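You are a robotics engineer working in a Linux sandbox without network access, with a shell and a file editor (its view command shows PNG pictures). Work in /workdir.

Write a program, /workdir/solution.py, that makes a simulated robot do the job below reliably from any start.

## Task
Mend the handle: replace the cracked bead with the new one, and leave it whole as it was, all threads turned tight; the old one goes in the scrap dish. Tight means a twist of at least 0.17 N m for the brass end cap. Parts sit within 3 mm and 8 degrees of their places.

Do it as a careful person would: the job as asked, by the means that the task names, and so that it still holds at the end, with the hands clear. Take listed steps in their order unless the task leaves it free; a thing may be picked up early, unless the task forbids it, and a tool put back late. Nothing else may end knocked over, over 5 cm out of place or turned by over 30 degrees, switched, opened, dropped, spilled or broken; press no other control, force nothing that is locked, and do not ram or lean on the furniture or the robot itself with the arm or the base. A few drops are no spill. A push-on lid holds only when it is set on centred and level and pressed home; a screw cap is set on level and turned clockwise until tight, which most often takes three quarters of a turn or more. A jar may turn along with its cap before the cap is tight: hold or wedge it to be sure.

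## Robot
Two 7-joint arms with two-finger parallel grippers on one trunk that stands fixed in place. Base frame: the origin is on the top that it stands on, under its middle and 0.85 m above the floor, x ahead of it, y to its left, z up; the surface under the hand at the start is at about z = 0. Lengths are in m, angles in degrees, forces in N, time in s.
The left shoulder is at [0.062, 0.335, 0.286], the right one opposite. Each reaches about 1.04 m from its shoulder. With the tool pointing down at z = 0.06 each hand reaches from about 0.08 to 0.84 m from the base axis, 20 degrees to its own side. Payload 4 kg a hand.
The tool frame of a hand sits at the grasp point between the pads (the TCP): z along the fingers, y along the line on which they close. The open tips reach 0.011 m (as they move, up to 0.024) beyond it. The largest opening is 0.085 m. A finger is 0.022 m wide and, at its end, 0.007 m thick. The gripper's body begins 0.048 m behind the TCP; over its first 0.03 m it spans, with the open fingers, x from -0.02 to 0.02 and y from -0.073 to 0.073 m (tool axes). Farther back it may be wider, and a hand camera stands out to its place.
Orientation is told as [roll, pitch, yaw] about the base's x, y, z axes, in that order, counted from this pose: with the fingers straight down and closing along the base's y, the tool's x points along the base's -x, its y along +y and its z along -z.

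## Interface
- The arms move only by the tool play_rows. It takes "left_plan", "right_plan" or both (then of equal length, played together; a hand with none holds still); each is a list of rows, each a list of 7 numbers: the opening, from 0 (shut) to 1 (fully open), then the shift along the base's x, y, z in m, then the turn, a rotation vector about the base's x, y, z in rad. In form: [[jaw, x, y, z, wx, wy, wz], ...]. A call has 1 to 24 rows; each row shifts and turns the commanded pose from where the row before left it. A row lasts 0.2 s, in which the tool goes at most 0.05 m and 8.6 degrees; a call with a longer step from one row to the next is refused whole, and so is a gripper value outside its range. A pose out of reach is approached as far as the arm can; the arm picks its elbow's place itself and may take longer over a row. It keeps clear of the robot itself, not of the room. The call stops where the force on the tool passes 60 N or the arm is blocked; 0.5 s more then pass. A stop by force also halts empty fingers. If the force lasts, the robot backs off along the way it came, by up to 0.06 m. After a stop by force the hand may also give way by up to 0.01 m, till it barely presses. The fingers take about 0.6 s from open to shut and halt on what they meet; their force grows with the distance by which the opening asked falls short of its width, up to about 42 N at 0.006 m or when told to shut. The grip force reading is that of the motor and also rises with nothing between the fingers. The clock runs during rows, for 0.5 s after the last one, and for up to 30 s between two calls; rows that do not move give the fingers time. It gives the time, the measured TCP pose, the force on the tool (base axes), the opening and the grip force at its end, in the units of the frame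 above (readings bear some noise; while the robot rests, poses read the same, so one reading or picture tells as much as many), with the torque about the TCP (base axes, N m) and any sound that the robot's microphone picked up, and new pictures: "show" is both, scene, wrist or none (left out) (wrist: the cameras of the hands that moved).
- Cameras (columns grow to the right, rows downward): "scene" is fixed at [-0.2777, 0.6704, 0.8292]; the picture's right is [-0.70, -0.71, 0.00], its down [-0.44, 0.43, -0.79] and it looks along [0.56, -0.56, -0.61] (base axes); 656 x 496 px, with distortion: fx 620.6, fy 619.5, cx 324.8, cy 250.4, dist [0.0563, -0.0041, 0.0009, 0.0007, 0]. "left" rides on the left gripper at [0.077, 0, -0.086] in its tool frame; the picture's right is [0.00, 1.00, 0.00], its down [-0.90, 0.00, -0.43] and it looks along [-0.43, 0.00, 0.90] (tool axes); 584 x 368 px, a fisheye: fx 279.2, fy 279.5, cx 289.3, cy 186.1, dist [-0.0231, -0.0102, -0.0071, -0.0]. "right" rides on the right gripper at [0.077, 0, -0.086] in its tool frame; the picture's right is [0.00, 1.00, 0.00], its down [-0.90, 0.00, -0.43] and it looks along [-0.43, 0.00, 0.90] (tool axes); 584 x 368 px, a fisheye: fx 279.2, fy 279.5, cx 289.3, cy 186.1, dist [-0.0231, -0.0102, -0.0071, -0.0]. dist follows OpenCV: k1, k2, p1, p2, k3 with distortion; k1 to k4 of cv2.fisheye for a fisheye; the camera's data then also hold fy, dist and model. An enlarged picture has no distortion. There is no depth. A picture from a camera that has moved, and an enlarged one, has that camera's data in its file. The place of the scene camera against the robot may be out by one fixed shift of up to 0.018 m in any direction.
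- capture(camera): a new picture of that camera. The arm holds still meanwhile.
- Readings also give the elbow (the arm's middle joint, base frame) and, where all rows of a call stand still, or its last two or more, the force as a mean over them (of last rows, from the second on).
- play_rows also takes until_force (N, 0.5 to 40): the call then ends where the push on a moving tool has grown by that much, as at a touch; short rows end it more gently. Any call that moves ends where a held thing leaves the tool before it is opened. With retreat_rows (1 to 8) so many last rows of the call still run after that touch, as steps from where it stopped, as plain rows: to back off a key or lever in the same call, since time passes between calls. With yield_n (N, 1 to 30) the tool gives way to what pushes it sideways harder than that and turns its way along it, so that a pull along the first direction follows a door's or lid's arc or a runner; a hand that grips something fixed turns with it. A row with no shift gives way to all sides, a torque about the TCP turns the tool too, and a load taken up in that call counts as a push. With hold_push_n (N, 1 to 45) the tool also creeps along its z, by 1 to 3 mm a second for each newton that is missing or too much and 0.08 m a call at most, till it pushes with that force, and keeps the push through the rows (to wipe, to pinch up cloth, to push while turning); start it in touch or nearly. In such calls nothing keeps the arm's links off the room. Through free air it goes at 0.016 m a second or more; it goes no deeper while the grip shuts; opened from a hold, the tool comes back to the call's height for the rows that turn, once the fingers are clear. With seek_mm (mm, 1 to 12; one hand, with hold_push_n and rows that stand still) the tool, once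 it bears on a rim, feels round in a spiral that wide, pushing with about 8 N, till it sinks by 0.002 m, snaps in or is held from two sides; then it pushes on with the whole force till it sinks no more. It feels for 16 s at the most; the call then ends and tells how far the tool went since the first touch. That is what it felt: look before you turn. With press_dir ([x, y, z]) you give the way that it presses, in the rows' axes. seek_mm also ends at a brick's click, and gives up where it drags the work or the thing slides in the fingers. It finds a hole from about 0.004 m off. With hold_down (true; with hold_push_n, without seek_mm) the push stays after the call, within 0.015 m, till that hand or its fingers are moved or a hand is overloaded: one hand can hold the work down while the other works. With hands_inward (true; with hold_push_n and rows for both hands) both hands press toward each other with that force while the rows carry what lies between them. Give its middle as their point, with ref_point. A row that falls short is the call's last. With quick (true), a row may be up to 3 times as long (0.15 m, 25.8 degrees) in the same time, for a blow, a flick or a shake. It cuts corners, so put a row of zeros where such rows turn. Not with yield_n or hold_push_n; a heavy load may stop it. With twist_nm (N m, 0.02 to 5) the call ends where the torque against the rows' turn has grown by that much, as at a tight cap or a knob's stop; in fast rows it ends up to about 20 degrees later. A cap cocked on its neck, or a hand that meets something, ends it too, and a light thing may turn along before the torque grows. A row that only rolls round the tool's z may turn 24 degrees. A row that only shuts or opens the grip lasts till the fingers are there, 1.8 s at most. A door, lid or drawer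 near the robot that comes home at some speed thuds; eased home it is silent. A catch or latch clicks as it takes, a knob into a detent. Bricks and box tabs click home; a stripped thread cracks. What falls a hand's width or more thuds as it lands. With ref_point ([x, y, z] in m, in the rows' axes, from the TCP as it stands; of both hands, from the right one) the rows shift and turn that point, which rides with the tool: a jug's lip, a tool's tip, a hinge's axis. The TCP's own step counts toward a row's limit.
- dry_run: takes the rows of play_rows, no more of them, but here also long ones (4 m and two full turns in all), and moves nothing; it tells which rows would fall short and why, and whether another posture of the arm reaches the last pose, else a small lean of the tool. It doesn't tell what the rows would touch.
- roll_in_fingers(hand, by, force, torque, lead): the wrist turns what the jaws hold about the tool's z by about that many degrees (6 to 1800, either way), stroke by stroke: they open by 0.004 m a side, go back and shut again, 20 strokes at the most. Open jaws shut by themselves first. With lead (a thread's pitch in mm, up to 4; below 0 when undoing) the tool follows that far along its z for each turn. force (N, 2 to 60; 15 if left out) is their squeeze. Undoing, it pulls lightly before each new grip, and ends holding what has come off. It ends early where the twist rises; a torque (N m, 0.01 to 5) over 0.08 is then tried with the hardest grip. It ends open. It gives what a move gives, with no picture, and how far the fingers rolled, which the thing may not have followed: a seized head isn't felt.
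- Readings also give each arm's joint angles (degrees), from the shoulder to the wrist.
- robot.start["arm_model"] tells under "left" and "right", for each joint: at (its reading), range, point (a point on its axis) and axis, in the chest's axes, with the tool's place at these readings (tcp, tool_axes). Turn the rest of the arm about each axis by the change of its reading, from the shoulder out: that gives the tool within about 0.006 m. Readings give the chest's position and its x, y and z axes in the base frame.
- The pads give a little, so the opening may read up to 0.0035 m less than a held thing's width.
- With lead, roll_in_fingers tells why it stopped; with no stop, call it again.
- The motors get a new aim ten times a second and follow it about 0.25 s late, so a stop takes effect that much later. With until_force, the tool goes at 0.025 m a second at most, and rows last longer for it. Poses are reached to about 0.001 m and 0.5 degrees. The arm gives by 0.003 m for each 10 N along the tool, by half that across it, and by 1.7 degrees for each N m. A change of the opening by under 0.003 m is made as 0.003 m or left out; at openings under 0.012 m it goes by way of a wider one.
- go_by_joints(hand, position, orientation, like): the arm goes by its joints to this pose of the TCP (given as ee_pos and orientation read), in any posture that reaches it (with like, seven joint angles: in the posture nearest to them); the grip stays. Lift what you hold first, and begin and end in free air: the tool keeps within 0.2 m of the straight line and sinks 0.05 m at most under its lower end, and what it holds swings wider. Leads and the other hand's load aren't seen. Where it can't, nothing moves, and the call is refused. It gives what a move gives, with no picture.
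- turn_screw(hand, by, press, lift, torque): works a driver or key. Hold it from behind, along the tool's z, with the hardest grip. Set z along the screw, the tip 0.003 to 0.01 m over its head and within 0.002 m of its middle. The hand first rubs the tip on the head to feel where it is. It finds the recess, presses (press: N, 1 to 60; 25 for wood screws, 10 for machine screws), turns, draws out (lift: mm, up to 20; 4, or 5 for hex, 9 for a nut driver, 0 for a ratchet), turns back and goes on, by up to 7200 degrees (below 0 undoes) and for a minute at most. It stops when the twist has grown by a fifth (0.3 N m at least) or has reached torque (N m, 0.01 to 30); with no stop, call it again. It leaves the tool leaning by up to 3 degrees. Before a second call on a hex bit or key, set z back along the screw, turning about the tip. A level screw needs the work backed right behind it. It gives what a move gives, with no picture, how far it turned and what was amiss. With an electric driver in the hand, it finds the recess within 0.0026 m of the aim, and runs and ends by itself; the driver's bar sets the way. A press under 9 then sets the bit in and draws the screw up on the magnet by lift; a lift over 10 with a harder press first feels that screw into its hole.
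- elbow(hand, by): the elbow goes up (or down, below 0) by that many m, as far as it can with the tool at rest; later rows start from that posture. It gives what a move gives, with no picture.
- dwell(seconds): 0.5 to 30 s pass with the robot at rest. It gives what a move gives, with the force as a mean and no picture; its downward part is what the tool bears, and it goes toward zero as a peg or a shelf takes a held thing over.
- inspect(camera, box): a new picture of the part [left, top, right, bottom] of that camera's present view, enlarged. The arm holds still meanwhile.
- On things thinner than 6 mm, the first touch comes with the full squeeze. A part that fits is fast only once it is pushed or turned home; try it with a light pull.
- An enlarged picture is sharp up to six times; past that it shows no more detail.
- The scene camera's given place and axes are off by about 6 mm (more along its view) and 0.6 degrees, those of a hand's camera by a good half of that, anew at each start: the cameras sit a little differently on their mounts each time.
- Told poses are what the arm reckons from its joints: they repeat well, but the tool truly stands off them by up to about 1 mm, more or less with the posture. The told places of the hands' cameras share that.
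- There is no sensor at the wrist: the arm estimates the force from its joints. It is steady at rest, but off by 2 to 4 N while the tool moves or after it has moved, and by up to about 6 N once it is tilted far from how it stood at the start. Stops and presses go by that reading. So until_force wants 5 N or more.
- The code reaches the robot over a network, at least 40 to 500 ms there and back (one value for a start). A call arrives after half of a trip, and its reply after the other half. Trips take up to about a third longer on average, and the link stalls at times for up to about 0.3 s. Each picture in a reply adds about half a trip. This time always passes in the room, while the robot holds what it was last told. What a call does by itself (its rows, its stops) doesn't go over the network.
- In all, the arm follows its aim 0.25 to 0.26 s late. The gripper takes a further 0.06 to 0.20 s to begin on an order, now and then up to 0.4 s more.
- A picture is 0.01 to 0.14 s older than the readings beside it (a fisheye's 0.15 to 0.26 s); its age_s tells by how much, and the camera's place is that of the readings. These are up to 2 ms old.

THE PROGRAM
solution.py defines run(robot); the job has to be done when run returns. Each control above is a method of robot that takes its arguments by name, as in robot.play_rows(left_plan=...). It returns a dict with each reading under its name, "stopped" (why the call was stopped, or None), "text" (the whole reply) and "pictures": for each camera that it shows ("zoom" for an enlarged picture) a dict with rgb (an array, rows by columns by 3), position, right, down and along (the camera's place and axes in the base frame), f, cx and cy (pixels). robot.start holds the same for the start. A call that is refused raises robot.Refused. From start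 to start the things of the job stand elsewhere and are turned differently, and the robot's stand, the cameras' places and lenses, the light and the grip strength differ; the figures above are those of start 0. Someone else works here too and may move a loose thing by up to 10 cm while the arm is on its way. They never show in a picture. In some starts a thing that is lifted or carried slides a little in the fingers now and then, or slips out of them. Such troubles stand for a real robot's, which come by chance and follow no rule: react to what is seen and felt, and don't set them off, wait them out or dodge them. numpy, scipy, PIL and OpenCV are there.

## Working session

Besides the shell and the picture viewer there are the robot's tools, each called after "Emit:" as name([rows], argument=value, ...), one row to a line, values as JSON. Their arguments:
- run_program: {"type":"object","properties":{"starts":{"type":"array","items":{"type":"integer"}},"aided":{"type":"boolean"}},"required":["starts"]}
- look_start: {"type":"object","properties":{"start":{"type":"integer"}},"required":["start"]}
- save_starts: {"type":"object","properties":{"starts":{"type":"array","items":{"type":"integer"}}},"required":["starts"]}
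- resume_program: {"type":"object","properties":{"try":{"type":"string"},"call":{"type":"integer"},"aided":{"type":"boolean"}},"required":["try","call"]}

Start 0 reads:
t: 0.0
left_ee_pos: [0.3498, 0.1389, 0.4226]
left_orientation: [0.0, 0.0, 0.1]
left_force: [0.0, 0.0, 0.1]
left_torque: [-0.01, 0.01, 0.0]
left_opening: 0.0851
left_grip_force: 0.0
left_joint angles: [20.5, 5.2, -14.4, 80.1, 1.3, 94.9, 145.2]
left_elbow: [0.0959, 0.3219, 0.705]
right_ee_pos: [0.3376, -0.1658, 0.4292]
right_orientation: [0.0, 0.1, 0.0]
right_force: [-0.4, -0.4, -0.4]
right_torque: [0.04, -0.06, -0.01]
right_opening: 0.0851
right_grip_force: 0.1
right_joint angles: [19.4, 1.7, -11.2, 82.5, 0.3, 95.9, 149.3]
right_elbow: [0.0721, -0.331, 0.706]
chest position: [0.0, 0.0, 0.2858]
chest axes: [[1.0, 0.0004, 0.0], [-0.0004, 1.0, 0.0], [0.0, 0.0, 1.0]]
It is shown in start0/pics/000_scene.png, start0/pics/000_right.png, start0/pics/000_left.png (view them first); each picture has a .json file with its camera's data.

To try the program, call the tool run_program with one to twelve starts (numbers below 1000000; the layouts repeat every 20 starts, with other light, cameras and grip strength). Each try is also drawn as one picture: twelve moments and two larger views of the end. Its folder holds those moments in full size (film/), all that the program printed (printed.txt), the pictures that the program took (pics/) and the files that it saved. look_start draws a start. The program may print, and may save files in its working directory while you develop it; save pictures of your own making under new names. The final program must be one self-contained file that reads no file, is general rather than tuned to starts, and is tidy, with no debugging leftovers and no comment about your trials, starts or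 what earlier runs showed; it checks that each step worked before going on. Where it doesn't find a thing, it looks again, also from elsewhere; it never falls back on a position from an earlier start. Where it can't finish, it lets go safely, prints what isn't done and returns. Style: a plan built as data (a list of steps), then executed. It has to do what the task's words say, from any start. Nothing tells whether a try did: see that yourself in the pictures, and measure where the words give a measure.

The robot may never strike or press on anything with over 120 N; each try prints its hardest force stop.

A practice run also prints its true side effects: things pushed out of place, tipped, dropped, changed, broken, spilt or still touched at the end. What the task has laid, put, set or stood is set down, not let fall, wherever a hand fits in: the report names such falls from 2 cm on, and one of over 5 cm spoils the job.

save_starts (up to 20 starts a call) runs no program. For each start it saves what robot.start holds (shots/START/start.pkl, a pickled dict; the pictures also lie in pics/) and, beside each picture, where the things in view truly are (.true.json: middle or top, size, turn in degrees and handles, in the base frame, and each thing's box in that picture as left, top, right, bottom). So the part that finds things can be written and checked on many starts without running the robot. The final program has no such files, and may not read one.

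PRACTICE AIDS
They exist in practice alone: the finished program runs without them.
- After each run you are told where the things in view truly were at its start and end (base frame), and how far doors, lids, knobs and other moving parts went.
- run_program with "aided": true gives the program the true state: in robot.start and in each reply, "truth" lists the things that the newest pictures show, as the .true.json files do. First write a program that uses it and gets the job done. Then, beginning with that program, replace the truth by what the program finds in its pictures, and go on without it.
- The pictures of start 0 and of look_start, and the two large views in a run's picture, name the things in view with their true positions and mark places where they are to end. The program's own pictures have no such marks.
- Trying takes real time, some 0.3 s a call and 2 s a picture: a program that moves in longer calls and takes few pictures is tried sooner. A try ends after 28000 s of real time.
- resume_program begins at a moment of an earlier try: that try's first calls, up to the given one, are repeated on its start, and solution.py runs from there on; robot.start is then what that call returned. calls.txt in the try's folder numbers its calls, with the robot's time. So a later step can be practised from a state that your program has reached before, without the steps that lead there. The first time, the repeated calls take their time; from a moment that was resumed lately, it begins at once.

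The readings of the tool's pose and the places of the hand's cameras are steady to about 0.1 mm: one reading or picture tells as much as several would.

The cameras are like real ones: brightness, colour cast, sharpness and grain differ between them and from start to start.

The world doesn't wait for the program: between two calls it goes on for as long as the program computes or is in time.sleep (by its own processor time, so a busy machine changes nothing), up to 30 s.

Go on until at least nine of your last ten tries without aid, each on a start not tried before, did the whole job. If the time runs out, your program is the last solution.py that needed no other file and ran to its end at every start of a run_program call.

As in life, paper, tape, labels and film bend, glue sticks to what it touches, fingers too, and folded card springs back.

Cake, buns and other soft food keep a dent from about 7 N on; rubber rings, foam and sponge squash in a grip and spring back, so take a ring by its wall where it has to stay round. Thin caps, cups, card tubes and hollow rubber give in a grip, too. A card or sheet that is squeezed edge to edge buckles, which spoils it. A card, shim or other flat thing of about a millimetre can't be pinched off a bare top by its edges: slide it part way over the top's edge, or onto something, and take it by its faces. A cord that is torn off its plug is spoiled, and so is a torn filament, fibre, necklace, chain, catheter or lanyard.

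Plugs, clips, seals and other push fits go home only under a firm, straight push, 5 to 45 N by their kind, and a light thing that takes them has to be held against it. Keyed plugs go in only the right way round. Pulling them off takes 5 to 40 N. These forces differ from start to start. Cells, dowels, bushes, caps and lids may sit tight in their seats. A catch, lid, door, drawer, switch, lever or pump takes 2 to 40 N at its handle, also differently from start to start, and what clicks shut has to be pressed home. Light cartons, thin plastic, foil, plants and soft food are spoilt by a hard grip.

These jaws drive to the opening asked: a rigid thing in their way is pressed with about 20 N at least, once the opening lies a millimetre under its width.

```bash
cd /workdir; ls -laR . | head -50; cat start0/pics/*.json; nproc; free -g; python3 -c "import cv2, numpy, scipy; print(cv2.__version__, numpy.__version__, scipy.__version__)"; pip list 2>/dev/null
```

```text
.:
total 16
drwxr-xr-x  4 agent agent 4096 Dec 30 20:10 .
drwxr-xr-x 22 root  root  4096 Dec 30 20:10 ..
drwxr-xr-x  2 agent agent 4096 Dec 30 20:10 pics
drwxr-xr-x  3 agent agent 4096 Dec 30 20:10 start0

./pics:
total 8
drwxr-xr-x 2 agent agent 4096 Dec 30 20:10 .
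drwxr-xr-x 4 agent agent 4096 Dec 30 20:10 ..

./start0:
total 12
drwxr-xr-x 3 agent agent 4096 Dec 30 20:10 .
drwxr-xr-x 4 agent agent 4096 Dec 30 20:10 ..
drwxr-xr-x 2 agent agent 4096 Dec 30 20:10 pics

./start0/pics:
total 1140
drwxr-xr-x 2 agent agent   4096 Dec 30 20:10 .
drwxr-xr-x 3 agent agent   4096 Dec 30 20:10 ..
-rw-r--r-- 1 agent agent    269 Jan  1  1970 000_left.json
-rw-r--r-- 1 agent agent 304457 Jan  1  1970 000_left.png
-rw-r--r-- 1 agent agent    272 Jan  1  1970 000_right.json
-rw-r--r-- 1 agent agent 320152 Jan  1  1970 000_right.png
-rw-r--r-- 1 agent agent    278 Jan  1  1970 000_scene.json
-rw-r--r-- 1 agent agent 512762 Jan  1  1970 000_scene.png
{"position": [0.2735, 0.138, 0.5082], "right": [-0.0028, 1.0, 0.0012], "down": [0.9027, 0.002, 0.4301], "along": [0.4301, 0.0022, -0.9027], "f": 279.2, "cx": 289.3, "cy": 186.1, "fy": 279.5, "dist": [-0.0231, -0.0102, -0.0071, -0.0], "model": "fisheye", "age_s": 0.214}{"position": [0.261, -0.1655, 0.5151], "right": [-0.0003, 1.0, 0.0017], "down": [0.9033, -0.0005, 0.4291], "along": [0.4291, 0.0016, -0.9033], "f": 279.2, "cx": 289.3, "cy": 186.1, "fy": 279.5, "dist": [-0.0231, -0.0102, -0.0071, -0.0], "model": "fisheye", "age_s": 0.173}{"position": [-0.2777, 0.6704, 0.8292], "right": [-0.7013, -0.7128, 0.0], "down": [-0.4353, 0.4283, -0.7919], "along": [0.5645, -0.5554, -0.6106], "f": 620.6, "cx": 324.8, "cy": 250.4, "fy": 619.5, "dist": [0.0563, -0.0041, 0.0009, 0.0007, 0], "model": "radial", "age_s": 0.016}2
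               total        used        free      shared  buff/cache   available
Mem:               3           0           3           0           0           3
Swap:              0           0           0
4.12.0 2.3.5 1.16.1
```

View /workdir/start0/pics/000_scene.png

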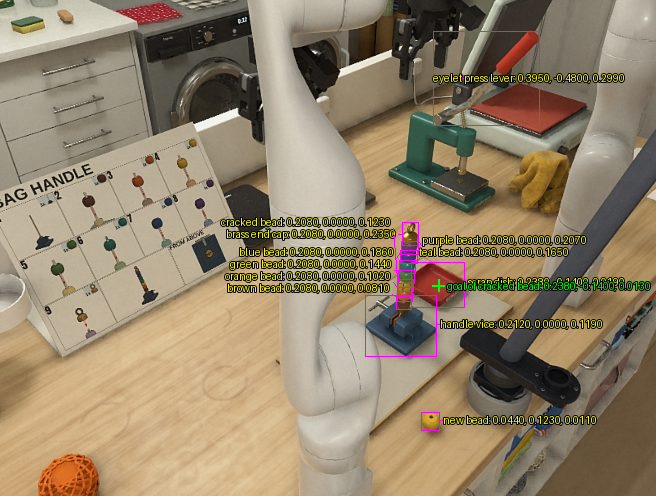

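View /workdir/start0/pics/000_right.png

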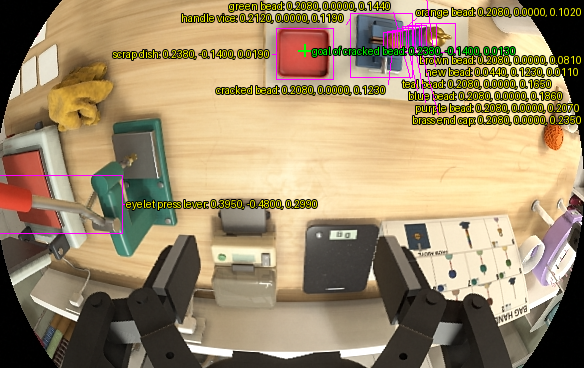

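View /workdir/start0/pics/000_left.png

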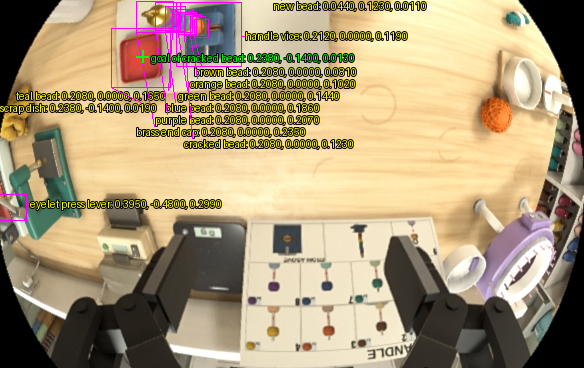

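Emit:
save_starts(starts=[0,1,2,3,4,5,6,7,8,9,10,11,12,13,14,15,16,17,18,19])

```text
shots/0: start.pkl, pics/000_scene.true.json, pics/000_right.true.json, pics/000_left.true.json
shots/1: start.pkl, pics/000_scene.true.json, pics/000_right.true.json, pics/000_left.true.json
shots/2: start.pkl, pics/000_scene.true.json, pics/000_right.true.json, pics/000_left.true.json
shots/3: start.pkl, pics/000_scene.true.json, pics/000_right.true.json, pics/000_left.true.json
shots/4: start.pkl, pics/000_scene.true.json, pics/000_right.true.json, pics/000_left.true.json
shots/5: start.pkl, pics/000_scene.true.json, pics/000_right.true.json, pics/000_left.true.json
shots/6: start.pkl, pics/000_scene.true.json, pics/000_right.true.json, pics/000_left.true.json
shots/7: start.pkl, pics/000_scene.true.json, pics/000_right.true.json, pics/000_left.true.json
shots/8: start.pkl, pics/000_scene.true.json, pics/000_right.true.json, pics/000_left.true.json
shots/9: start.pkl, pics/000_scene.true.json, pics/000_right.true.json, pics/000_left.true.json
shots/10: start.pkl, pics/000_scene.true.json, pics/000_right.true.json, pics/000_left.true.json
shots/11: start.pkl, pics/000_scene.true.json, pics/000_right.true.json, pics/000_left.true.json
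shots/12: start.pkl, pics/000_scene.true.json, pics/000_right.true.json, pics/000_left.true.json
shots/13: start.pkl, pics/000_scene.true.json, pics/000_right.true.json, pics/000_left.true.json
shots/14: start.pkl, pics/000_scene.true.json, pics/000_right.true.json, pics/000_left.true.json
shots/15: start.pkl, pics/000_scene.true.json, pics/000_right.true.json, pics/000_left.true.json
shots/16: start.pkl, pics/000_scene.true.json, pics/000_right.true.json, pics/000_left.true.json
shots/17: start.pkl, pics/000_scene.true.json, pics/000_right.true.json, pics/000_left.true.json
shots/18: start.pkl, pics/000_scene.true.json, pics/000_right.true.json, pics/000_left.true.json
shots/19: start.pkl, pics/000_scene.true.json, pics/000_right.true.json, pics/000_left.true.json
```

```bash
cd /workdir; ls shots/0 shots/0/pics; cat shots/0/pics/000_scene.true.json; echo; python3 -c "
import pickle
d=pickle.load(open('shots/0/start.pkl','rb'))
for k,v in d.items():
    if k=='pictures':
        for c,p in v.items(): print(c,{a:(b if a!='rgb' else b.shape) for a,b in p.items()})
    else: print(k,':',v)
"
```

```text
shots/0:
pics
start.pkl

shots/0/pics:
000_left.json
000_left.png
000_left.true.json
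000_right.json
000_right.png
000_right.true.json
000_scene.json
000_scene.png
000_scene.true.json
{"time_s": 0.0, "things": [{"name": "brown bead", "centre": [0.208, 0.0, 0.081], "size": [0.027, 0.027, 0.021], "yaw": -90.0, "tilt": 0, "foot_top_z": [0.071, 0.092], "box": [396, 296, 411, 309]}, {"name": "orange bead", "centre": [0.208, 0.0, 0.102], "size": [0.027, 0.027, 0.021], "yaw": -90.0, "tilt": 0, "foot_top_z": [0.092, 0.113], "box": [397, 287, 412, 301]}, {"name": "new bead", "centre": [0.044, 0.123, 0.011], "size": [0.027, 0.027, 0.021], "yaw": -138.0, "tilt": 180, "foot_top_z": [0.0, 0.021], "box": [421, 412, 439, 430]}, {"name": "green bead", "centre": [0.208, 0.0, 0.144], "size": [0.027, 0.027, 0.021], "yaw": -90.0, "tilt": 0, "foot_top_z": [0.134, 0.155], "box": [398, 270, 414, 283]}, {"name": "teal bead", "centre": [0.208, 0.0, 0.165], "size": [0.027, 0.027, 0.021], "yaw": -90.0, "tilt": 0, "foot_top_z": [0.155, 0.176], "box": [399, 260, 415, 273]}, {"name": "blue bead", "centre": [0.208, 0.0, 0.186], "size": [0.027, 0.027, 0.021], "yaw": -90.0, "tilt": 0, "foot_top_z": [0.176, 0.197], "box": [400, 250, 417, 263]}, {"name": "purple bead", "centre": [0.208, 0.0, 0.207], "size": [0.027, 0.027, 0.021], "yaw": -90.0, "tilt": 0, "foot_top_z": [0.197, 0.218], "box": [401, 241, 418, 254]}, {"name": "brass end cap", "centre": [0.208, 0.0, 0.235], "size": [0.025, 0.025, 0.034], "yaw": -90.0, "tilt": 0, "foot_top_z": [0.218, 0.251], "box": [402, 222, 418, 245]}, {"name": "cracked bead", "centre": [0.208, 0.0, 0.123], "size": [0.027, 0.027, 0.021], "yaw": -90.0, "tilt": 0, "foot_top_z": [0.113, 0.134], "box": [397, 279, 413, 291]}, {"name": "scrap dish", "top": [0.238, -0.14, 0.013], "size": [0.08, 0.08], "yaw": -90.0}, {"name": "eyelet press lever", "centre": [0.395, -0.48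, 0.299], "handles": [[0.335, -0.48, 0.378]], "moves": "turns", "axis": [0.0, -1.0, 0.0], "pivot": [0.49, -0.48, 0.185], "now": -0.0, "shut_open": [0.0, 50.0], "box": [433, 31, 539, 125]}, {"name": "scrap dish", "centre": [0.238, -0.14, 0.019], "size": [0.09, 0.09, 0.02], "yaw": -90.0, "tilt": 0, "foot_top_z": [0.009, 0.029], "box": [411, 262, 464, 307]}, {"name": "handle vice", "centre": [0.212, 0.0, 0.119], "size": [0.09, 0.108, 0.22], "yaw": -90.0, "tilt": 0, "foot_top_z": [0.009, 0.229], "box": [365, 295, 436, 356]}]}
stopped : None
text : t: 0.0
left_ee_pos: [0.3498, 0.1389, 0.4226]
left_orientation: [0.0, 0.0, 0.1]
left_force: [0.0, 0.0, 0.1]
left_torque: [-0.01, 0.01, 0.0]
left_opening: 0.0851
left_grip_force: 0.0
left_joint angles: [20.5, 5.2, -14.4, 80.1, 1.3, 94.9, 145.2]
left_elbow: [0.0959, 0.3219, 0.705]
right_ee_pos: [0.3376, -0.1658, 0.4292]
right_orientation: [0.0, 0.1, 0.0]
right_force: [-0.4, -0.4, -0.4]
right_torque: [0.04, -0.06, -0.01]
right_opening: 0.0851
right_grip_force: 0.1
right_joint angles: [19.4, 1.7, -11.2, 82.5, 0.3, 95.9, 149.3]
right_elbow: [0.0721, -0.331, 0.706]
chest position: [0.0, 0.0, 0.2858]
chest axes: [[1.0, 0.0004, 0.0], [-0.0004, 1.0, 0.0], [0.0, 0.0, 1.0]]
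t : 0.0
left_ee_pos : [0.3498, 0.1389, 0.4226]
left_orientation : [0.0, 0.0, 0.1]
left_force : [0.0, 0.0, 0.1]
left_torque : [-0.01, 0.01, 0.0]
left_opening : 0.0851
left_grip_force : 0.0
left_joint angles : [20.5, 5.2, -14.4, 80.1, 1.3, 94.9, 145.2]
left_elbow : [0.0959, 0.3219, 0.705]
right_ee_pos : [0.3376, -0.1658, 0.4292]
right_orientation : [0.0, 0.1, 0.0]
right_force : [-0.4, -0.4, -0.4]
right_torque : [0.04, -0.06, -0.01]
right_opening : 0.0851
right_grip_force : 0.1
right_joint angles : [19.4, 1.7, -11.2, 82.5, 0.3, 95.9, 149.3]
right_elbow : [0.0721, -0.331, 0.706]
chest position : [0.0, 0.0, 0.2858]
chest axes : [[1.0, 0.0004, 0.0], [-0.0004, 1.0, 0.0], [0.0, 0.0, 1.0]]
scene {'position': array([-0.2777,  0.6704,  0.8292]), 'right': array([-0.7013, -0.7128,  0.    ]), 'down': array([-0.4353,  0.4283, -0.7919]), 'along': array([ 0.5645, -0.5554, -0.6106]), 'f': 620.6, 'cx': 324.8, 'cy': 250.4, 'fy': 619.5, 'dist': array([ 0.0563, -0.0041,  0.0009,  0.0007,  0.    ]), 'model': 'radial', 'age_s': 0.016, 'rgb': (496, 656, 3)}
right {'position': array([ 0.261 , -0.1655,  0.5151]), 'right': array([-3.0e-04,  1.0e+00,  1.7e-03]), 'down': array([ 9.033e-01, -5.000e-04,  4.291e-01]), 'along': array([ 0.4291,  0.0016, -0.9033]), 'f': 279.2, 'cx': 289.3, 'cy': 186.1, 'fy': 279.5, 'dist': array([-0.0231, -0.0102, -0.0071, -0.    ]), 'model': 'fisheye', 'age_s': 0.173, 'rgb': (368, 584, 3)}
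left {'position': array([0.2735, 0.138 , 0.5082]), 'right': array([-0.0028,  1.    ,  0.0012]), 'down': array([0.9027, 0.002 , 0.4301]), 'along': array([ 0.4301,  0.0022, -0.9027]), 'f': 279.2, 'cx': 289.3, 'cy': 186.1, 'fy': 279.5, 'dist': array([-0.0231, -0.0102, -0.0071, -0.    ]), 'model': 'fisheye', 'age_s': 0.214, 'rgb': (368, 584, 3)}
arm_model : {'left': {'at': [20.48, 5.19, -14.35, 80.08, 1.29, 94.89, 145.24], 'range': [[-175.0, 175.0], [-126.0, 126.0], [-175.0, 175.0], [2.0, 145.0], [-175.0, 175.0], [-117.0, 117.0], [-175.0, 175.0]], 'point': [[0.06, 0.33, -0.1283], [0.0619, 0.335, 0.0], [0.0819, 0.3343, 0.2096], [0.0961, 0.3225, 0.4192], [0.2633, 0.1991, 0.4371], [0.35, 0.1389, 0.4461], [0.3499, 0.1388, 0.2787]], 'axis': [[0.0, 0.0, -1.0], [0.3499, 0.9368, 0.0], [0.0847, -0.0316, 0.9959], [0.5702, 0.8212, -0.0224], [0.8195, -0.5667, 0.0852], [0.5687, 0.8225, 0.0], [-0.0001, 0.0, -1.0]], 'slides': [False, False, False, False, False, False, False], 'tcp': [0.3499, 0.1388, 0.1366], 'tool_axes': [[-1.0, -0.0017, 0.0001], [-0.0017, 1.0, 0.0], [-0.0001, 0.0, -1.0]]}, 'right': {'at': [19.44, 1.68, -11.23, 82.46, 0.26, 95.92, 149.33], 'range': [[-175.0, 175.0], [-126.0, 126.0], [-175.0, 175.0], [2.0, 145.0], [-175.0, 175.0], [-117.0, 117.0], [-175.0, 175.0]], 'point': [[0.06, -0.33, -0.1283], [0.0618, -0.3351, 0.0], [0.0697, -0.339, 0.2103], [0.0723, -0.3315, 0.4207], [0.2474, -0.2204, 0.4421], [0.338, -0.1666, 0.453], [0.3377, -0.1663, 0.2855]], 'axis': [[0.0, 0.0, 1.0], [-0.3328, 0.943, 0.0], [-0.0276, -0.0097, -0.9996], [-0.51, 0.8602, 0.0057], [-0.856, -0.5068, -0.1027], [-0.5096, 0.8604, 0.0012], [0.0011, -0.0007, 1.0]], 'slides': [False, False, False, False, False, False, False], 'tcp': [0.3376, -0.1662, 0.1435], 'tool_axes': [[-1.0, 0.0007, 0.0011], [0.0007, 1.0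, 0.0007], [-0.0011, 0.0007, -1.0]]}}
```

```bash
cd /workdir; python3 -c "
import json,pickle
for s in range(20):
    d=pickle.load(open(f'shots/{s}/start.pkl','rb'))
    print('=====',s, d['left_ee_pos'], d['right_ee_pos'], d['left_orientation'], d['chest position'], d['pictures']['scene']['position'], d['pictures']['scene']['rgb'].shape,d['pictures']['left']['rgb'].shape,d['pictures']['left']['model'])
    seen={}
    for c in ['scene','left','right']:
        for t in json.load(open(f'shots/{s}/pics/000_{c}.true.json'))['things']:
            if 'centre' in t: seen.setdefault(t['name'],(t,[]))[1].append(c[0])
    for n,(t,c) in sorted(seen.items(), key=lambda kv:(('bead' not in kv[0] and 'cap' not in kv[0]), kv[1][0]['centre'][2])):
        print('   ',n,t['centre'],t.get('size'),t.get('yaw'),t.get('tilt'),''.join(c))
"
```

```text
===== 0 [0.3498, 0.1389, 0.4226] [0.3376, -0.1658, 0.4292] [0.0, 0.0, 0.1] [0.0, 0.0, 0.2858] [-0.2777  0.6704  0.8292] (496, 656, 3) (368, 584, 3) fisheye
    new bead [0.044, 0.123, 0.011] [0.027, 0.027, 0.021] -138.0 180 slr
    brown bead [0.208, 0.0, 0.081] [0.027, 0.027, 0.021] -90.0 0 slr
    orange bead [0.208, 0.0, 0.102] [0.027, 0.027, 0.021] -90.0 0 slr
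    cracked bead [0.208, 0.0, 0.123] [0.027, 0.027, 0.021] -90.0 0 slr
    green bead [0.208, 0.0, 0.144] [0.027, 0.027, 0.021] -90.0 0 slr
    teal bead [0.208, 0.0, 0.165] [0.027, 0.027, 0.021] -90.0 0 slr
    blue bead [0.208, 0.0, 0.186] [0.027, 0.027, 0.021] -90.0 0 slr
    purple bead [0.208, 0.0, 0.207] [0.027, 0.027, 0.021] -90.0 0 slr
    brass end cap [0.208, 0.0, 0.235] [0.025, 0.025, 0.034] -90.0 0 slr
    scrap dish [0.238, -0.14, 0.019] [0.09, 0.09, 0.02] -90.0 0 slr
    handle vice [0.212, 0.0, 0.119] [0.09, 0.108, 0.22] -90.0 0 slr
    eyelet press lever [0.395, -0.48, 0.299] None None None slr
===== 1 [0.3543, 0.1274, 0.4311] [0.3499, -0.1369, 0.4025] [-0.1, 0.0, 0.1] [0.0002, -0.0001, 0.2859] [-0.3487  0.8805  1.1254] (496, 656, 3) (368, 584, 3) fisheye
    new bead [0.11, 0.203, 0.02] [0.027, 0.027, 0.021] 17.0 0 slr
    brown bead [0.208, 0.0, 0.081] [0.027, 0.027, 0.021] -90.0 0 slr
    orange bead [0.208, 0.0, 0.102] [0.027, 0.027, 0.021] -90.0 0 slr
    cracked bead [0.208, 0.0, 0.123] [0.027, 0.027, 0.021] -90.0 0 slr
    green bead [0.208, 0.0, 0.144] [0.027, 0.027, 0.021] -90.0 0 slr
    teal bead [0.208, 0.0, 0.165] [0.027, 0.027, 0.021] -90.0 0 slr
    blue bead [0.208, 0.0, 0.186] [0.027, 0.027, 0.021] -90.0 0 slr
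    purple bead [0.208, 0.0, 0.207] [0.027, 0.027, 0.021] -90.0 0 slr
    brass end cap [0.208, 0.0, 0.235] [0.025, 0.025, 0.034] -90.0 0 slr
    mending board [0.208, 0.0, 0.005] [0.42, 0.22, 0.009] -90.0 0 slr
    scrap dish [0.238, -0.14, 0.019] [0.09, 0.09, 0.02] -90.0 0 slr
    label printer power switch [0.64, -0.21, 0.073] None None None slr
    handle vice [0.212, 0.0, 0.119] [0.09, 0.108, 0.22] -90.0 0 slr
    eyelet press lever [0.395, -0.48, 0.299] None None None slr
===== 2 [0.3433, 0.1542, 0.3953] [0.4399, -0.1335, 0.3489] [0.0, 0.0, 0.0] [0.0, -0.0001, 0.286] [-0.1469 -0.3679  0.9469] (496, 656, 3) (368, 584, 3) fisheye
    new bead [0.143, 0.201, 0.02] [0.027, 0.027, 0.021] -39.0 0 slr
    brown bead [0.208, 0.0, 0.081] [0.027, 0.027, 0.021] -90.0 0 slr
    orange bead [0.208, 0.0, 0.102] [0.027, 0.027, 0.021] -90.0 0 slr
    cracked bead [0.208, 0.0, 0.123] [0.027, 0.027, 0.021] -90.0 0 slr
    green bead [0.208, 0.0, 0.144] [0.027, 0.027, 0.021] -90.0 0 slr
    teal bead [0.208, 0.0, 0.165] [0.027, 0.027, 0.021] -90.0 0 slr
    blue bead [0.208, 0.0, 0.186] [0.027, 0.027, 0.021] -90.0 0 slr
    purple bead [0.208, 0.0, 0.207] [0.027, 0.027, 0.021] -90.0 0 slr
    brass end cap [0.208, 0.0, 0.235] [0.025, 0.025, 0.034] -90.0 0 slr
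    parcel scale tare button [0.614, -0.095, 0.019] None None None slr
    scrap dish [0.238, -0.14, 0.019] [0.09, 0.09, 0.02] -90.0 0 slr
    label printer print button [0.64, -0.305, 0.07] None None None slr
    label printer power switch [0.64, -0.21, 0.073] None None None slr
    label printer lid [0.716, -0.26, 0.095] None None None slr
    eyelet press lever [0.395, -0.48, 0.299] None None None slr
===== 3 [0.3476, 0.143, 0.4592] [0.4345, -0.1494, 0.3487] [0.0, 0.0, 0.1] [0.0001, -0.0001, 0.2858] [-0.3665 -0.4557  1.2309] (496, 656, 3) (368, 584, 3) fisheye
    new bead [0.137, 0.18, 0.02] [0.027, 0.027, 0.021] 176.0 0 slr
    brown bead [0.208, 0.0, 0.081] [0.027, 0.027, 0.021] -90.0 0 slr
    orange bead [0.208, 0.0, 0.102] [0.027, 0.027, 0.021] -90.0 0 slr
    cracked bead [0.208, 0.0, 0.123] [0.027, 0.027, 0.021] -90.0 0 slr
    green bead [0.208, 0.0, 0.144] [0.027, 0.027, 0.021] -90.0 0 slr
    teal bead [0.208, 0.0, 0.165] [0.027, 0.027, 0.021] -90.0 0 slr
    blue bead [0.208, 0.0, 0.186] [0.027, 0.027, 0.021] -90.0 0 slr
    purple bead [0.208, 0.0, 0.207] [0.027, 0.027, 0.021] -90.0 0 slr
    brass end cap [0.208, 0.0, 0.235] [0.025, 0.025, 0.034] -90.0 0 slr
    parcel scale tare button [0.614, -0.095, 0.019] None None None slr
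    scrap dish [0.238, -0.14, 0.019] [0.09, 0.09, 0.02] -90.0 0 slr
    label printer print button [0.64, -0.305, 0.07] None None None slr
    label printer power switch [0.64, -0.21, 0.073] None None None slr
    label printer lid [0.717, -0.26, 0.095] None None None slr
    eyelet press lever [0.395, -0.48, 0.299] None None None slr
===== 4 [0.4177, 0.1931, 0.3806] [0.4013, -0.2244, 0.3925] [-0.1, -0.1, 0.1] [0.0001, -0.0001, 0.2858] [-0.5258  0.8718  1.0631] (496, 656, 3) (368, 584, 3) fisheye
    new bead [0.051, 0.083, 0.011] [0.027, 0.027, 0.021] 114.0 0 slr
    brown bead [0.208, 0.0, 0.081] [0.027, 0.027, 0.021] -90.0 0 slr
    orange bead [0.208, 0.0, 0.102] [0.027, 0.027, 0.021] -90.0 0 slr
    cracked bead [0.208, 0.0, 0.123] [0.027, 0.027, 0.021] -90.0 0 slr
    green bead [0.208, 0.0, 0.144] [0.027, 0.027, 0.021] -90.0 0 slr
    teal bead [0.208, 0.0, 0.165] [0.027, 0.027, 0.021] -90.0 0 slr
    blue bead [0.208, 0.0, 0.186] [0.027, 0.027, 0.021] -90.0 0 slr
    purple bead [0.208, 0.0, 0.207] [0.027, 0.027, 0.021] -90.0 0 slr
    brass end cap [0.208, 0.0, 0.235] [0.025, 0.025, 0.034] -90.0 0 slr
    scrap dish [0.238, -0.14, 0.019] [0.09, 0.09, 0.02] -90.0 0 slr
    label printer print button [0.64, -0.305, 0.07] None None None slr
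    label printer power switch [0.64, -0.21, 0.073] None None None slr
    eyelet press ram [0.42, -0.48, 0.109] None None None slr
    bag handle leaflet [0.711, 0.28, 0.133] [0.42, 0.193, 0.265] -91.0 0 slr
    eyelet press lever [0.395, -0.48, 0.299] None None None slr
===== 5 [0.3306, 0.1791, 0.4313] [0.4341, -0.1523, 0.3486] [0.0, 0.0, 0.0] [0.0001, -0.0001, 0.2857] [-0.0914 -0.54    0.8161] (496, 656, 3) (368, 584, 3) fisheye
    new bead [0.15, 0.207, 0.02] [0.027, 0.027, 0.021] 68.0 0 slr
    brown bead [0.208, 0.0, 0.081] [0.027, 0.027, 0.021] -90.0 0 slr
    orange bead [0.208, 0.0, 0.102] [0.027, 0.027, 0.021] -90.0 0 slr
    cracked bead [0.208, 0.0, 0.123] [0.027, 0.027, 0.021] -90.0 0 slr
    green bead [0.208, 0.0, 0.144] [0.027, 0.027, 0.021] -90.0 0 slr
    teal bead [0.208, 0.0, 0.165] [0.027, 0.027, 0.021] -90.0 0 slr
    blue bead [0.208, 0.0, 0.186] [0.027, 0.027, 0.021] -90.0 0 slr
    purple bead [0.208, 0.0, 0.207] [0.027, 0.027, 0.021] -90.0 0 slr
    brass end cap [0.208, 0.0, 0.235] [0.025, 0.025, 0.034] -90.0 0 slr
    parcel scale tare button [0.614, -0.095, 0.019] None None None slr
    scrap dish [0.238, -0.14, 0.019] [0.09, 0.09, 0.02] -90.0 0 slr
    label printer print button [0.64, -0.305, 0.07] None None None slr
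    label printer power switch [0.64, -0.21, 0.073] None None None slr
    label printer lid [0.717, -0.26, 0.095] None None None slr
    eyelet press lever [0.395, -0.48, 0.299] None None None slr
===== 6 [0.3488, 0.1408, 0.4237] [0.4137, -0.1995, 0.3812] [0.0, -0.1, 0.0] [-0.0001, 0.0001, 0.2858] [-0.2162  0.6034  0.9711] (496, 656, 3) (368, 584, 3) fisheye
    new bead [0.059, 0.073, 0.011] [0.027, 0.027, 0.021] 137.0 0 slr
    brown bead [0.208, 0.0, 0.081] [0.027, 0.027, 0.021] -90.0 0 slr
    orange bead [0.208, 0.0, 0.102] [0.027, 0.027, 0.021] -90.0 0 slr
    cracked bead [0.208, 0.0, 0.123] [0.027, 0.027, 0.021] -90.0 0 slr
    green bead [0.208, 0.0, 0.144] [0.027, 0.027, 0.021] -90.0 0 slr
    teal bead [0.208, 0.0, 0.165] [0.027, 0.027, 0.021] -90.0 0 slr
    blue bead [0.208, 0.0, 0.186] [0.027, 0.027, 0.021] -90.0 0 slr
    purple bead [0.208, 0.0, 0.207] [0.027, 0.027, 0.021] -90.0 0 slr
    brass end cap [0.208, 0.0, 0.235] [0.025, 0.025, 0.034] -90.0 0 slr
    scrap dish [0.238, -0.14, 0.019] [0.09, 0.09, 0.02] -90.0 0 slr
    label printer print button [0.64, -0.305, 0.07] None None None slr
    label printer power switch [0.64, -0.21, 0.073] None None None slr
    label printer lid [0.717, -0.26, 0.095] None None None slr
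    eyelet press ram [0.42, -0.48, 0.109] None None None slr
    eyelet press lever [0.395, -0.48, 0.299] None None None slr
===== 7 [0.3115, 0.2103, 0.4467] [0.3748, -0.032, 0.469] [0.0, 0.0, -0.2] [0.0001, -0.0001, 0.2858] [-0.2486 -0.4199  0.8258] (496, 656, 3) (368, 584, 3) fisheye
    new bead [0.099, 0.172, 0.02] [0.027, 0.027, 0.021] -71.0 0 slr
    brown bead [0.208, 0.05, 0.081] [0.027, 0.027, 0.021] -90.0 0 slr
    orange bead [0.208, 0.05, 0.102] [0.027, 0.027, 0.021] -90.0 0 slr
    cracked bead [0.208, 0.05, 0.123] [0.027, 0.027, 0.021] -90.0 0 slr
    green bead [0.208, 0.05, 0.144] [0.027, 0.027, 0.021] -90.0 0 slr
    teal bead [0.208, 0.05, 0.165] [0.027, 0.027, 0.021] -90.0 0 slr
    blue bead [0.208, 0.05, 0.186] [0.027, 0.027, 0.021] -90.0 0 slr
    purple bead [0.208, 0.05, 0.207] [0.027, 0.027, 0.021] -90.0 0 slr
    brass end cap [0.208, 0.05, 0.235] [0.025, 0.025, 0.034] -90.0 0 slr
    eyelet press lever [0.395, -0.43, 0.299] None None None slr
===== 8 [0.2884, 0.2413, 0.4774] [0.457, -0.0521, 0.4189] [0.0, 0.0, 0.0] [0.0, -0.0001, 0.2859] [-0.1812 -0.4262  0.8524] (496, 656, 3) (368, 584, 3) fisheye
    new bead [0.121, 0.2, 0.02] [0.027, 0.027, 0.021] 148.0 0 slr
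    brown bead [0.208, 0.05, 0.081] [0.027, 0.027, 0.021] -90.0 0 slr
    orange bead [0.208, 0.05, 0.102] [0.027, 0.027, 0.021] -90.0 0 slr
    cracked bead [0.208, 0.05, 0.123] [0.027, 0.027, 0.021] -90.0 0 slr
    green bead [0.208, 0.05, 0.144] [0.027, 0.027, 0.021] -90.0 0 slr
    teal bead [0.208, 0.05, 0.165] [0.027, 0.027, 0.021] -90.0 0 slr
    blue bead [0.208, 0.05, 0.186] [0.027, 0.027, 0.021] -90.0 0 slr
    purple bead [0.208, 0.05, 0.207] [0.027, 0.027, 0.021] -90.0 0 slr
    brass end cap [0.208, 0.05, 0.235] [0.025, 0.025, 0.034] -90.0 0 slr
    parcel scale tare button [0.614, -0.045, 0.019] None None None slr
    label printer print button [0.64, -0.255, 0.07] None None None slr
    label printer power switch [0.64, -0.16, 0.073] None None None slr
    label printer lid [0.716, -0.21, 0.095] None None None slr
    eyelet press lever [0.395, -0.43, 0.299] None None None slr
===== 9 [0.3563, 0.1212, 0.4333] [0.334, -0.1725, 0.4256] [0.0, 0.0, 0.0] [-0.0, 0.0001, 0.2859] [-0.1923  0.7021  0.8614] (496, 656, 3) (368, 584, 3) fisheye
    new bead [0.053, 0.141, 0.011] [0.027, 0.027, 0.021] 169.0 180 slr
    brown bead [0.208, 0.0, 0.081] [0.027, 0.027, 0.021] -90.0 0 slr
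    orange bead [0.208, 0.0, 0.102] [0.027, 0.027, 0.021] -90.0 0 slr
    cracked bead [0.208, 0.0, 0.123] [0.027, 0.027, 0.021] -90.0 0 slr
    green bead [0.208, 0.0, 0.144] [0.027, 0.027, 0.021] -90.0 0 slr
    teal bead [0.208, 0.0, 0.165] [0.027, 0.027, 0.021] -90.0 0 slr
    blue bead [0.208, 0.0, 0.186] [0.027, 0.027, 0.021] -90.0 0 slr
    purple bead [0.208, 0.0, 0.207] [0.027, 0.027, 0.021] -90.0 0 slr
    brass end cap [0.208, 0.0, 0.235] [0.025, 0.025, 0.034] -90.0 0 slr
    scrap dish [0.238, -0.14, 0.019] [0.09, 0.09, 0.02] -90.0 0 slr
    eyelet press ram [0.42, -0.48, 0.109] None None None slr
    handle vice [0.212, 0.0, 0.119] [0.09, 0.108, 0.22] -90.0 0 slr
    eyelet press lever [0.395, -0.48, 0.299] None None None slr
===== 10 [0.3363, 0.1685, 0.4089] [0.3552, -0.1239, 0.4555] [-0.1, -0.1, -0.1] [-0.0002, -0.0001, 0.2858] [-0.2267 -0.4172  0.8779] (496, 656, 3) (368, 584, 3) fisheye
    new bead [0.114, 0.124, 0.02] [0.027, 0.027, 0.021] -37.0 0 slr
    brown bead [0.208, 0.0, 0.081] [0.027, 0.027, 0.021] -90.0 0 slr
    orange bead [0.208, 0.0, 0.102] [0.027, 0.027, 0.021] -90.0 0 slr
    cracked bead [0.208, 0.0, 0.123] [0.027, 0.027, 0.021] -90.0 0 slr
    green bead [0.208, 0.0, 0.144] [0.027, 0.027, 0.021] -90.0 0 slr
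    teal bead [0.208, 0.0, 0.165] [0.027, 0.027, 0.021] -90.0 0 slr
    blue bead [0.208, 0.0, 0.186] [0.027, 0.027, 0.021] -90.0 0 slr
    purple bead [0.208, 0.0, 0.207] [0.027, 0.027, 0.021] -90.0 0 slr
    brass end cap [0.208, 0.0, 0.235] [0.025, 0.025, 0.034] -90.0 0 slr
    handle vice [0.212, 0.0, 0.119] [0.09, 0.108, 0.22] -90.0 0 slr
    eyelet press lever [0.395, -0.48, 0.299] None None None slr
===== 11 [0.3234, 0.1921, 0.3993] [0.3528, -0.1302, 0.4017] [0.0, 0.0, 0.0] [-0.0, 0.0, 0.286] [0.1559 0.7851 0.8871] (496, 656, 3) (368, 584, 3) fisheye
    new bead [0.139, 0.256, 0.011] [0.027, 0.027, 0.021] 103.0 180 slr
    brown bead [0.208, 0.0, 0.081] [0.027, 0.027, 0.021] -90.0 0 slr
    orange bead [0.208, 0.0, 0.102] [0.027, 0.027, 0.021] -90.0 0 slr
    cracked bead [0.208, 0.0, 0.123] [0.027, 0.027, 0.021] -90.0 0 slr
    green bead [0.208, 0.0, 0.144] [0.027, 0.027, 0.021] -90.0 0 slr
    teal bead [0.208, 0.0, 0.165] [0.027, 0.027, 0.021] -90.0 0 slr
    blue bead [0.208, 0.0, 0.186] [0.027, 0.027, 0.021] -90.0 0 slr
    purple bead [0.208, 0.0, 0.207] [0.027, 0.027, 0.021] -90.0 0 slr
    brass end cap [0.208, 0.0, 0.235] [0.025, 0.025, 0.034] -90.0 0 slr
    mending board [0.208, 0.0, 0.005] [0.42, 0.22, 0.009] -90.0 0 slr
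    scrap dish [0.238, -0.14, 0.019] [0.09, 0.09, 0.02] -90.0 0 slr
    label printer power switch [0.64, -0.21, 0.073] None None None slr
    handle vice [0.212, 0.0, 0.119] [0.09, 0.108, 0.22] -90.0 0 slr
    eyelet press lever [0.395, -0.48, 0.299] None None None slr
===== 12 [0.3429, 0.154, 0.3998] [0.3416, -0.1576, 0.4672] [0.0, 0.0, -0.1] [-0.0, -0.0, 0.2859] [-0.1654 -0.2901  1.0146] (496, 656, 3) (368, 584, 3) fisheye
    new bead [0.08, 0.044, 0.014] [0.027, 0.027, 0.021] 91.0 90 slr
    brown bead [0.208, 0.0, 0.081] [0.027, 0.027, 0.021] -90.0 0 slr
    orange bead [0.208, 0.0, 0.102] [0.027, 0.027, 0.021] -90.0 0 slr
    cracked bead [0.208, 0.0, 0.123] [0.027, 0.027, 0.021] -90.0 0 slr
    green bead [0.208, 0.0, 0.144] [0.027, 0.027, 0.021] -90.0 0 slr
    teal bead [0.208, 0.0, 0.165] [0.027, 0.027, 0.021] -90.0 0 slr
    blue bead [0.208, 0.0, 0.186] [0.027, 0.027, 0.021] -90.0 0 slr
    purple bead [0.208, 0.0, 0.207] [0.027, 0.027, 0.021] -90.0 0 slr
    brass end cap [0.208, 0.0, 0.235] [0.025, 0.025, 0.034] -90.0 0 slr
    mending board [0.208, 0.0, 0.005] [0.42, 0.22, 0.009] -90.0 0 slr
    handle vice [0.212, 0.0, 0.119] [0.09, 0.108, 0.22] -90.0 0 slr
    eyelet press lever [0.395, -0.48, 0.299] None None None slr
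===== 13 [0.4071, 0.3601, 0.3941] [0.3701, -0.0699, 0.4185] [0.0, -0.1, 0.0] [0.0002, -0.0001, 0.2858] [-0.3016 -0.3883  0.8134] (496, 656, 3) (368, 584, 3) fisheye
    new bead [0.099, 0.174, 0.02] [0.027, 0.027, 0.021] 41.0 0 slr
    brown bead [0.208, 0.05, 0.081] [0.027, 0.027, 0.021] -90.0 0 slr
    orange bead [0.208, 0.05, 0.102] [0.027, 0.027, 0.021] -90.0 0 slr
    cracked bead [0.208, 0.05, 0.123] [0.027, 0.027, 0.021] -90.0 0 slr
    green bead [0.208, 0.05, 0.144] [0.027, 0.027, 0.021] -90.0 0 slr
    teal bead [0.208, 0.05, 0.165] [0.027, 0.027, 0.021] -90.0 0 slr
    blue bead [0.208, 0.05, 0.186] [0.027, 0.027, 0.021] -90.0 0 slr
    purple bead [0.208, 0.05, 0.207] [0.027, 0.027, 0.021] -90.0 0 slr
    brass end cap [0.208, 0.05, 0.235] [0.025, 0.025, 0.034] -90.0 0 slr
    scrap dish [0.238, -0.09, 0.019] [0.09, 0.09, 0.02] -90.0 0 slr
    label printer power switch [0.64, -0.16, 0.073] None None None slr
    handle vice [0.212, 0.05, 0.119] [0.09, 0.108, 0.22] -90.0 0 slr
    bag handle leaflet [0.699, 0.319, 0.133] [0.42, 0.193, 0.265] -91.0 0 slr
    eyelet press lever [0.395, -0.43, 0.299] None None None slr
===== 14 [0.4167, 0.3488, 0.3939] [0.456, -0.0591, 0.3787] [0.0, -0.1, 0.0] [-0.0002, 0.0003, 0.2857] [-0.103  -0.4571  0.8734] (496, 656, 3) (368, 584, 3) fisheye
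    new bead [0.102, 0.123, 0.02] [0.027, 0.027, 0.021] 12.0 0 slr
    brown bead [0.208, 0.05, 0.081] [0.027, 0.027, 0.021] -90.0 0 slr
    orange bead [0.208, 0.05, 0.102] [0.027, 0.027, 0.021] -90.0 0 slr
    cracked bead [0.208, 0.05, 0.123] [0.027, 0.027, 0.021] -90.0 0 slr
    green bead [0.208, 0.05, 0.144] [0.027, 0.027, 0.021] -90.0 0 slr
    teal bead [0.208, 0.05, 0.165] [0.027, 0.027, 0.021] -90.0 0 slr
    blue bead [0.208, 0.05, 0.186] [0.027, 0.027, 0.021] -90.0 0 slr
    purple bead [0.208, 0.05, 0.207] [0.027, 0.027, 0.021] -90.0 0 slr
    brass end cap [0.208, 0.05, 0.235] [0.025, 0.025, 0.034] -90.0 0 slr
    parcel scale tare button [0.614, -0.045, 0.019] None None None slr
    label printer print button [0.64, -0.255, 0.07] None None None slr
    label printer power switch [0.64, -0.16, 0.073] None None None slr
    label printer lid [0.716, -0.21, 0.095] None None None slr
    bag handle leaflet [0.695, 0.33, 0.133] [0.42, 0.193, 0.265] -88.0 0 slr
    eyelet press lever [0.395, -0.43, 0.299] None None None slr
===== 15 [0.3341, 0.1718, 0.4777] [0.3611, -0.1047, 0.3861] [0.1, 0.0, 0.0] [-0.0001, -0.0, 0.2857] [-0.209  -0.4556  0.83  ] (496, 656, 3) (368, 584, 3) fisheye
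    new bead [0.14, 0.228, 0.011] [0.027, 0.027, 0.021] 106.0 0 slr
    brown bead [0.208, 0.0, 0.081] [0.027, 0.027, 0.021] -90.0 0 slr
    orange bead [0.208, 0.0, 0.102] [0.027, 0.027, 0.021] -90.0 0 slr
    cracked bead [0.208, 0.0, 0.123] [0.027, 0.027, 0.021] -90.0 0 slr
    green bead [0.208, 0.0, 0.144] [0.027, 0.027, 0.021] -90.0 0 slr
    teal bead [0.208, 0.0, 0.165] [0.027, 0.027, 0.021] -90.0 0 slr
    blue bead [0.208, 0.0, 0.186] [0.027, 0.027, 0.021] -90.0 0 slr
    purple bead [0.208, 0.0, 0.207] [0.027, 0.027, 0.021] -90.0 0 slr
    brass end cap [0.208, 0.0, 0.235] [0.025, 0.025, 0.034] -90.0 0 slr
    mending board [0.208, 0.0, 0.005] [0.42, 0.22, 0.009] -90.0 0 slr
    scrap dish [0.238, -0.14, 0.019] [0.09, 0.09, 0.02] -90.0 0 slr
    label printer power switch [0.64, -0.21, 0.073] None None None slr
    handle vice [0.212, 0.0, 0.119] [0.09, 0.108, 0.22] -90.0 0 slr
    eyelet press lever [0.395, -0.48, 0.299] None None None slr
===== 16 [0.4248, 0.1761, 0.3724] [0.348, -0.1435, 0.3929] [0.0, 0.0, 0.0] [-0.0001, -0.0001, 0.2857] [0.0909 0.9376 0.7018] (496, 656, 3) (368, 584, 3) fisheye
    new bead [0.118, 0.144, 0.02] [0.027, 0.027, 0.021] 177.0 0 slr
    brown bead [0.208, 0.0, 0.081] [0.027, 0.027, 0.021] -90.0 0 slr
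    orange bead [0.208, 0.0, 0.102] [0.027, 0.027, 0.021] -90.0 0 slr
    cracked bead [0.208, 0.0, 0.123] [0.027, 0.027, 0.021] -90.0 0 slr
    green bead [0.208, 0.0, 0.144] [0.027, 0.027, 0.021] -90.0 0 slr
    teal bead [0.208, 0.0, 0.165] [0.027, 0.027, 0.021] -90.0 0 slr
    blue bead [0.208, 0.0, 0.186] [0.027, 0.027, 0.021] -90.0 0 slr
    purple bead [0.208, 0.0, 0.207] [0.027, 0.027, 0.021] -90.0 0 slr
    brass end cap [0.208, 0.0, 0.235] [0.025, 0.025, 0.034] -90.0 0 slr
    mending board [0.208, 0.0, 0.005] [0.42, 0.22, 0.009] -90.0 0 slr
    scrap dish [0.238, -0.14, 0.019] [0.09, 0.09, 0.02] -90.0 0 slr
    label printer power switch [0.64, -0.21, 0.073] None None None slr
    handle vice [0.212, 0.0, 0.119] [0.09, 0.108, 0.22] -90.0 0 slr
    bag handle leaflet [0.7, 0.27, 0.133] [0.42, 0.193, 0.265] -91.0 0 slr
    eyelet press lever [0.395, -0.48, 0.299] None None None slr
===== 17 [0.3344, 0.1722, 0.428] [0.3538, -0.1272, 0.4532] [0.1, 0.0, 0.0] [-0.0, 0.0002, 0.2858] [0.0106 1.0079 1.1374] (496, 656, 3) (368, 584, 3) fisheye
    new bead [0.169, 0.235, 0.011] [0.027, 0.027, 0.021] -132.0 0 slr
    brown bead [0.208, 0.0, 0.081] [0.027, 0.027, 0.021] -90.0 0 slr
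    orange bead [0.208, 0.0, 0.102] [0.027, 0.027, 0.021] -90.0 0 slr
    cracked bead [0.208, 0.0, 0.123] [0.027, 0.027, 0.021] -90.0 0 slr
    green bead [0.208, 0.0, 0.144] [0.027, 0.027, 0.021] -90.0 0 slr
    teal bead [0.208, 0.0, 0.165] [0.027, 0.027, 0.021] -90.0 0 slr
    blue bead [0.208, 0.0, 0.186] [0.027, 0.027, 0.021] -90.0 0 slr
    purple bead [0.208, 0.0, 0.207] [0.027, 0.027, 0.021] -90.0 0 slr
    brass end cap [0.208, 0.0, 0.235] [0.025, 0.025, 0.034] -90.0 0 slr
    eyelet press lever [0.395, -0.48, 0.299] None None None slr
===== 18 [0.3722, 0.3957, 0.4081] [0.3747, 0.0316, 0.4138] [0.0, 0.0, 0.0] [0.0, 0.0002, 0.2859] [1.355  0.6339 0.935 ] (496, 656, 3) (368, 584, 3) fisheye
    new bead [0.69, 0.427, 0.011] [0.027, 0.027, 0.021] 27.0 0 slr
    brown bead [0.65, 0.242, 0.081] [0.027, 0.027, 0.021] -180.0 0 slr
    orange bead [0.65, 0.242, 0.102] [0.027, 0.027, 0.021] 180.0 0 slr
    cracked bead [0.65, 0.242, 0.123] [0.027, 0.027, 0.021] 180.0 0 slr
    green bead [0.65, 0.242, 0.144] [0.027, 0.027, 0.021] -180.0 0 slr
    teal bead [0.65, 0.242, 0.165] [0.027, 0.027, 0.021] -180.0 0 slr
    blue bead [0.65, 0.242, 0.186] [0.027, 0.027, 0.021] -180.0 0 slr
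    purple bead [0.65, 0.242, 0.207] [0.027, 0.027, 0.021] -180.0 0 slr
    brass end cap [0.65, 0.242, 0.235] [0.025, 0.025, 0.034] -180.0 0 slr
    label printer print button [0.345, -0.19, 0.07] None None None slr
    label printer power switch [0.44, -0.19, 0.073] None None None slr
    label printer lid [0.39, -0.266, 0.095] None None None slr
    eyelet press ram [0.17, 0.03, 0.109] None None None slr
    eyelet press lever [0.17, 0.055, 0.299] None None None slr
===== 19 [0.3553, 0.1227, 0.4473] [0.3341, -0.173, 0.4053] [0.1, 0.0, 0.0] [0.0, -0.0002, 0.2858] [-0.3555 -0.4389  0.7606] (496, 656, 3) (368, 584, 3) fisheye
    new bead [0.071, 0.054, 0.014] [0.027, 0.027, 0.021] -90.0 90 slr
    brown bead [0.208, 0.0, 0.081] [0.027, 0.027, 0.021] -90.0 0 slr
    orange bead [0.208, 0.0, 0.102] [0.027, 0.027, 0.021] -90.0 0 slr
    cracked bead [0.208, 0.0, 0.123] [0.027, 0.027, 0.021] -90.0 0 slr
    green bead [0.208, 0.0, 0.144] [0.027, 0.027, 0.021] -90.0 0 slr
    teal bead [0.208, 0.0, 0.165] [0.027, 0.027, 0.021] -90.0 0 slr
    blue bead [0.208, 0.0, 0.186] [0.027, 0.027, 0.021] -90.0 0 slr
    purple bead [0.208, 0.0, 0.207] [0.027, 0.027, 0.021] -90.0 0 slr
    brass end cap [0.208, 0.0, 0.235] [0.025, 0.025, 0.034] -90.0 0 slr
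    scrap dish [0.238, -0.14, 0.019] [0.09, 0.09, 0.02] -90.0 0 slr
    eyelet press ram [0.42, -0.48, 0.109] None None None slr
    handle vice [0.212, 0.0, 0.119] [0.09, 0.108, 0.22] -90.0 0 slr
    eyelet press lever [0.395, -0.48, 0.299] None None None slr
```

```bash
cd /workdir; mkdir -p view; python3 -c "
import pickle, numpy as np, cv2
for k in range(0,20,4):
    ims=[pickle.load(open(f'shots/{s}/start.pkl','rb'))['pictures']['scene']['rgb'] for s in range(k,k+4)]
    H=max(i.shape[0] for i in ims);W=max(i.shape[1] for i in ims)
    o=np.zeros((2*H,2*W,3),np.uint8)
    for j,i in enumerate(ims): o[j//2*H:j//2*H+i.shape[0], j%2*W:j%2*W+i.shape[1]]=i
    cv2.imwrite(f'view/sc{k}.png',o[...,::-1])
"
```

```text
(no output)
```

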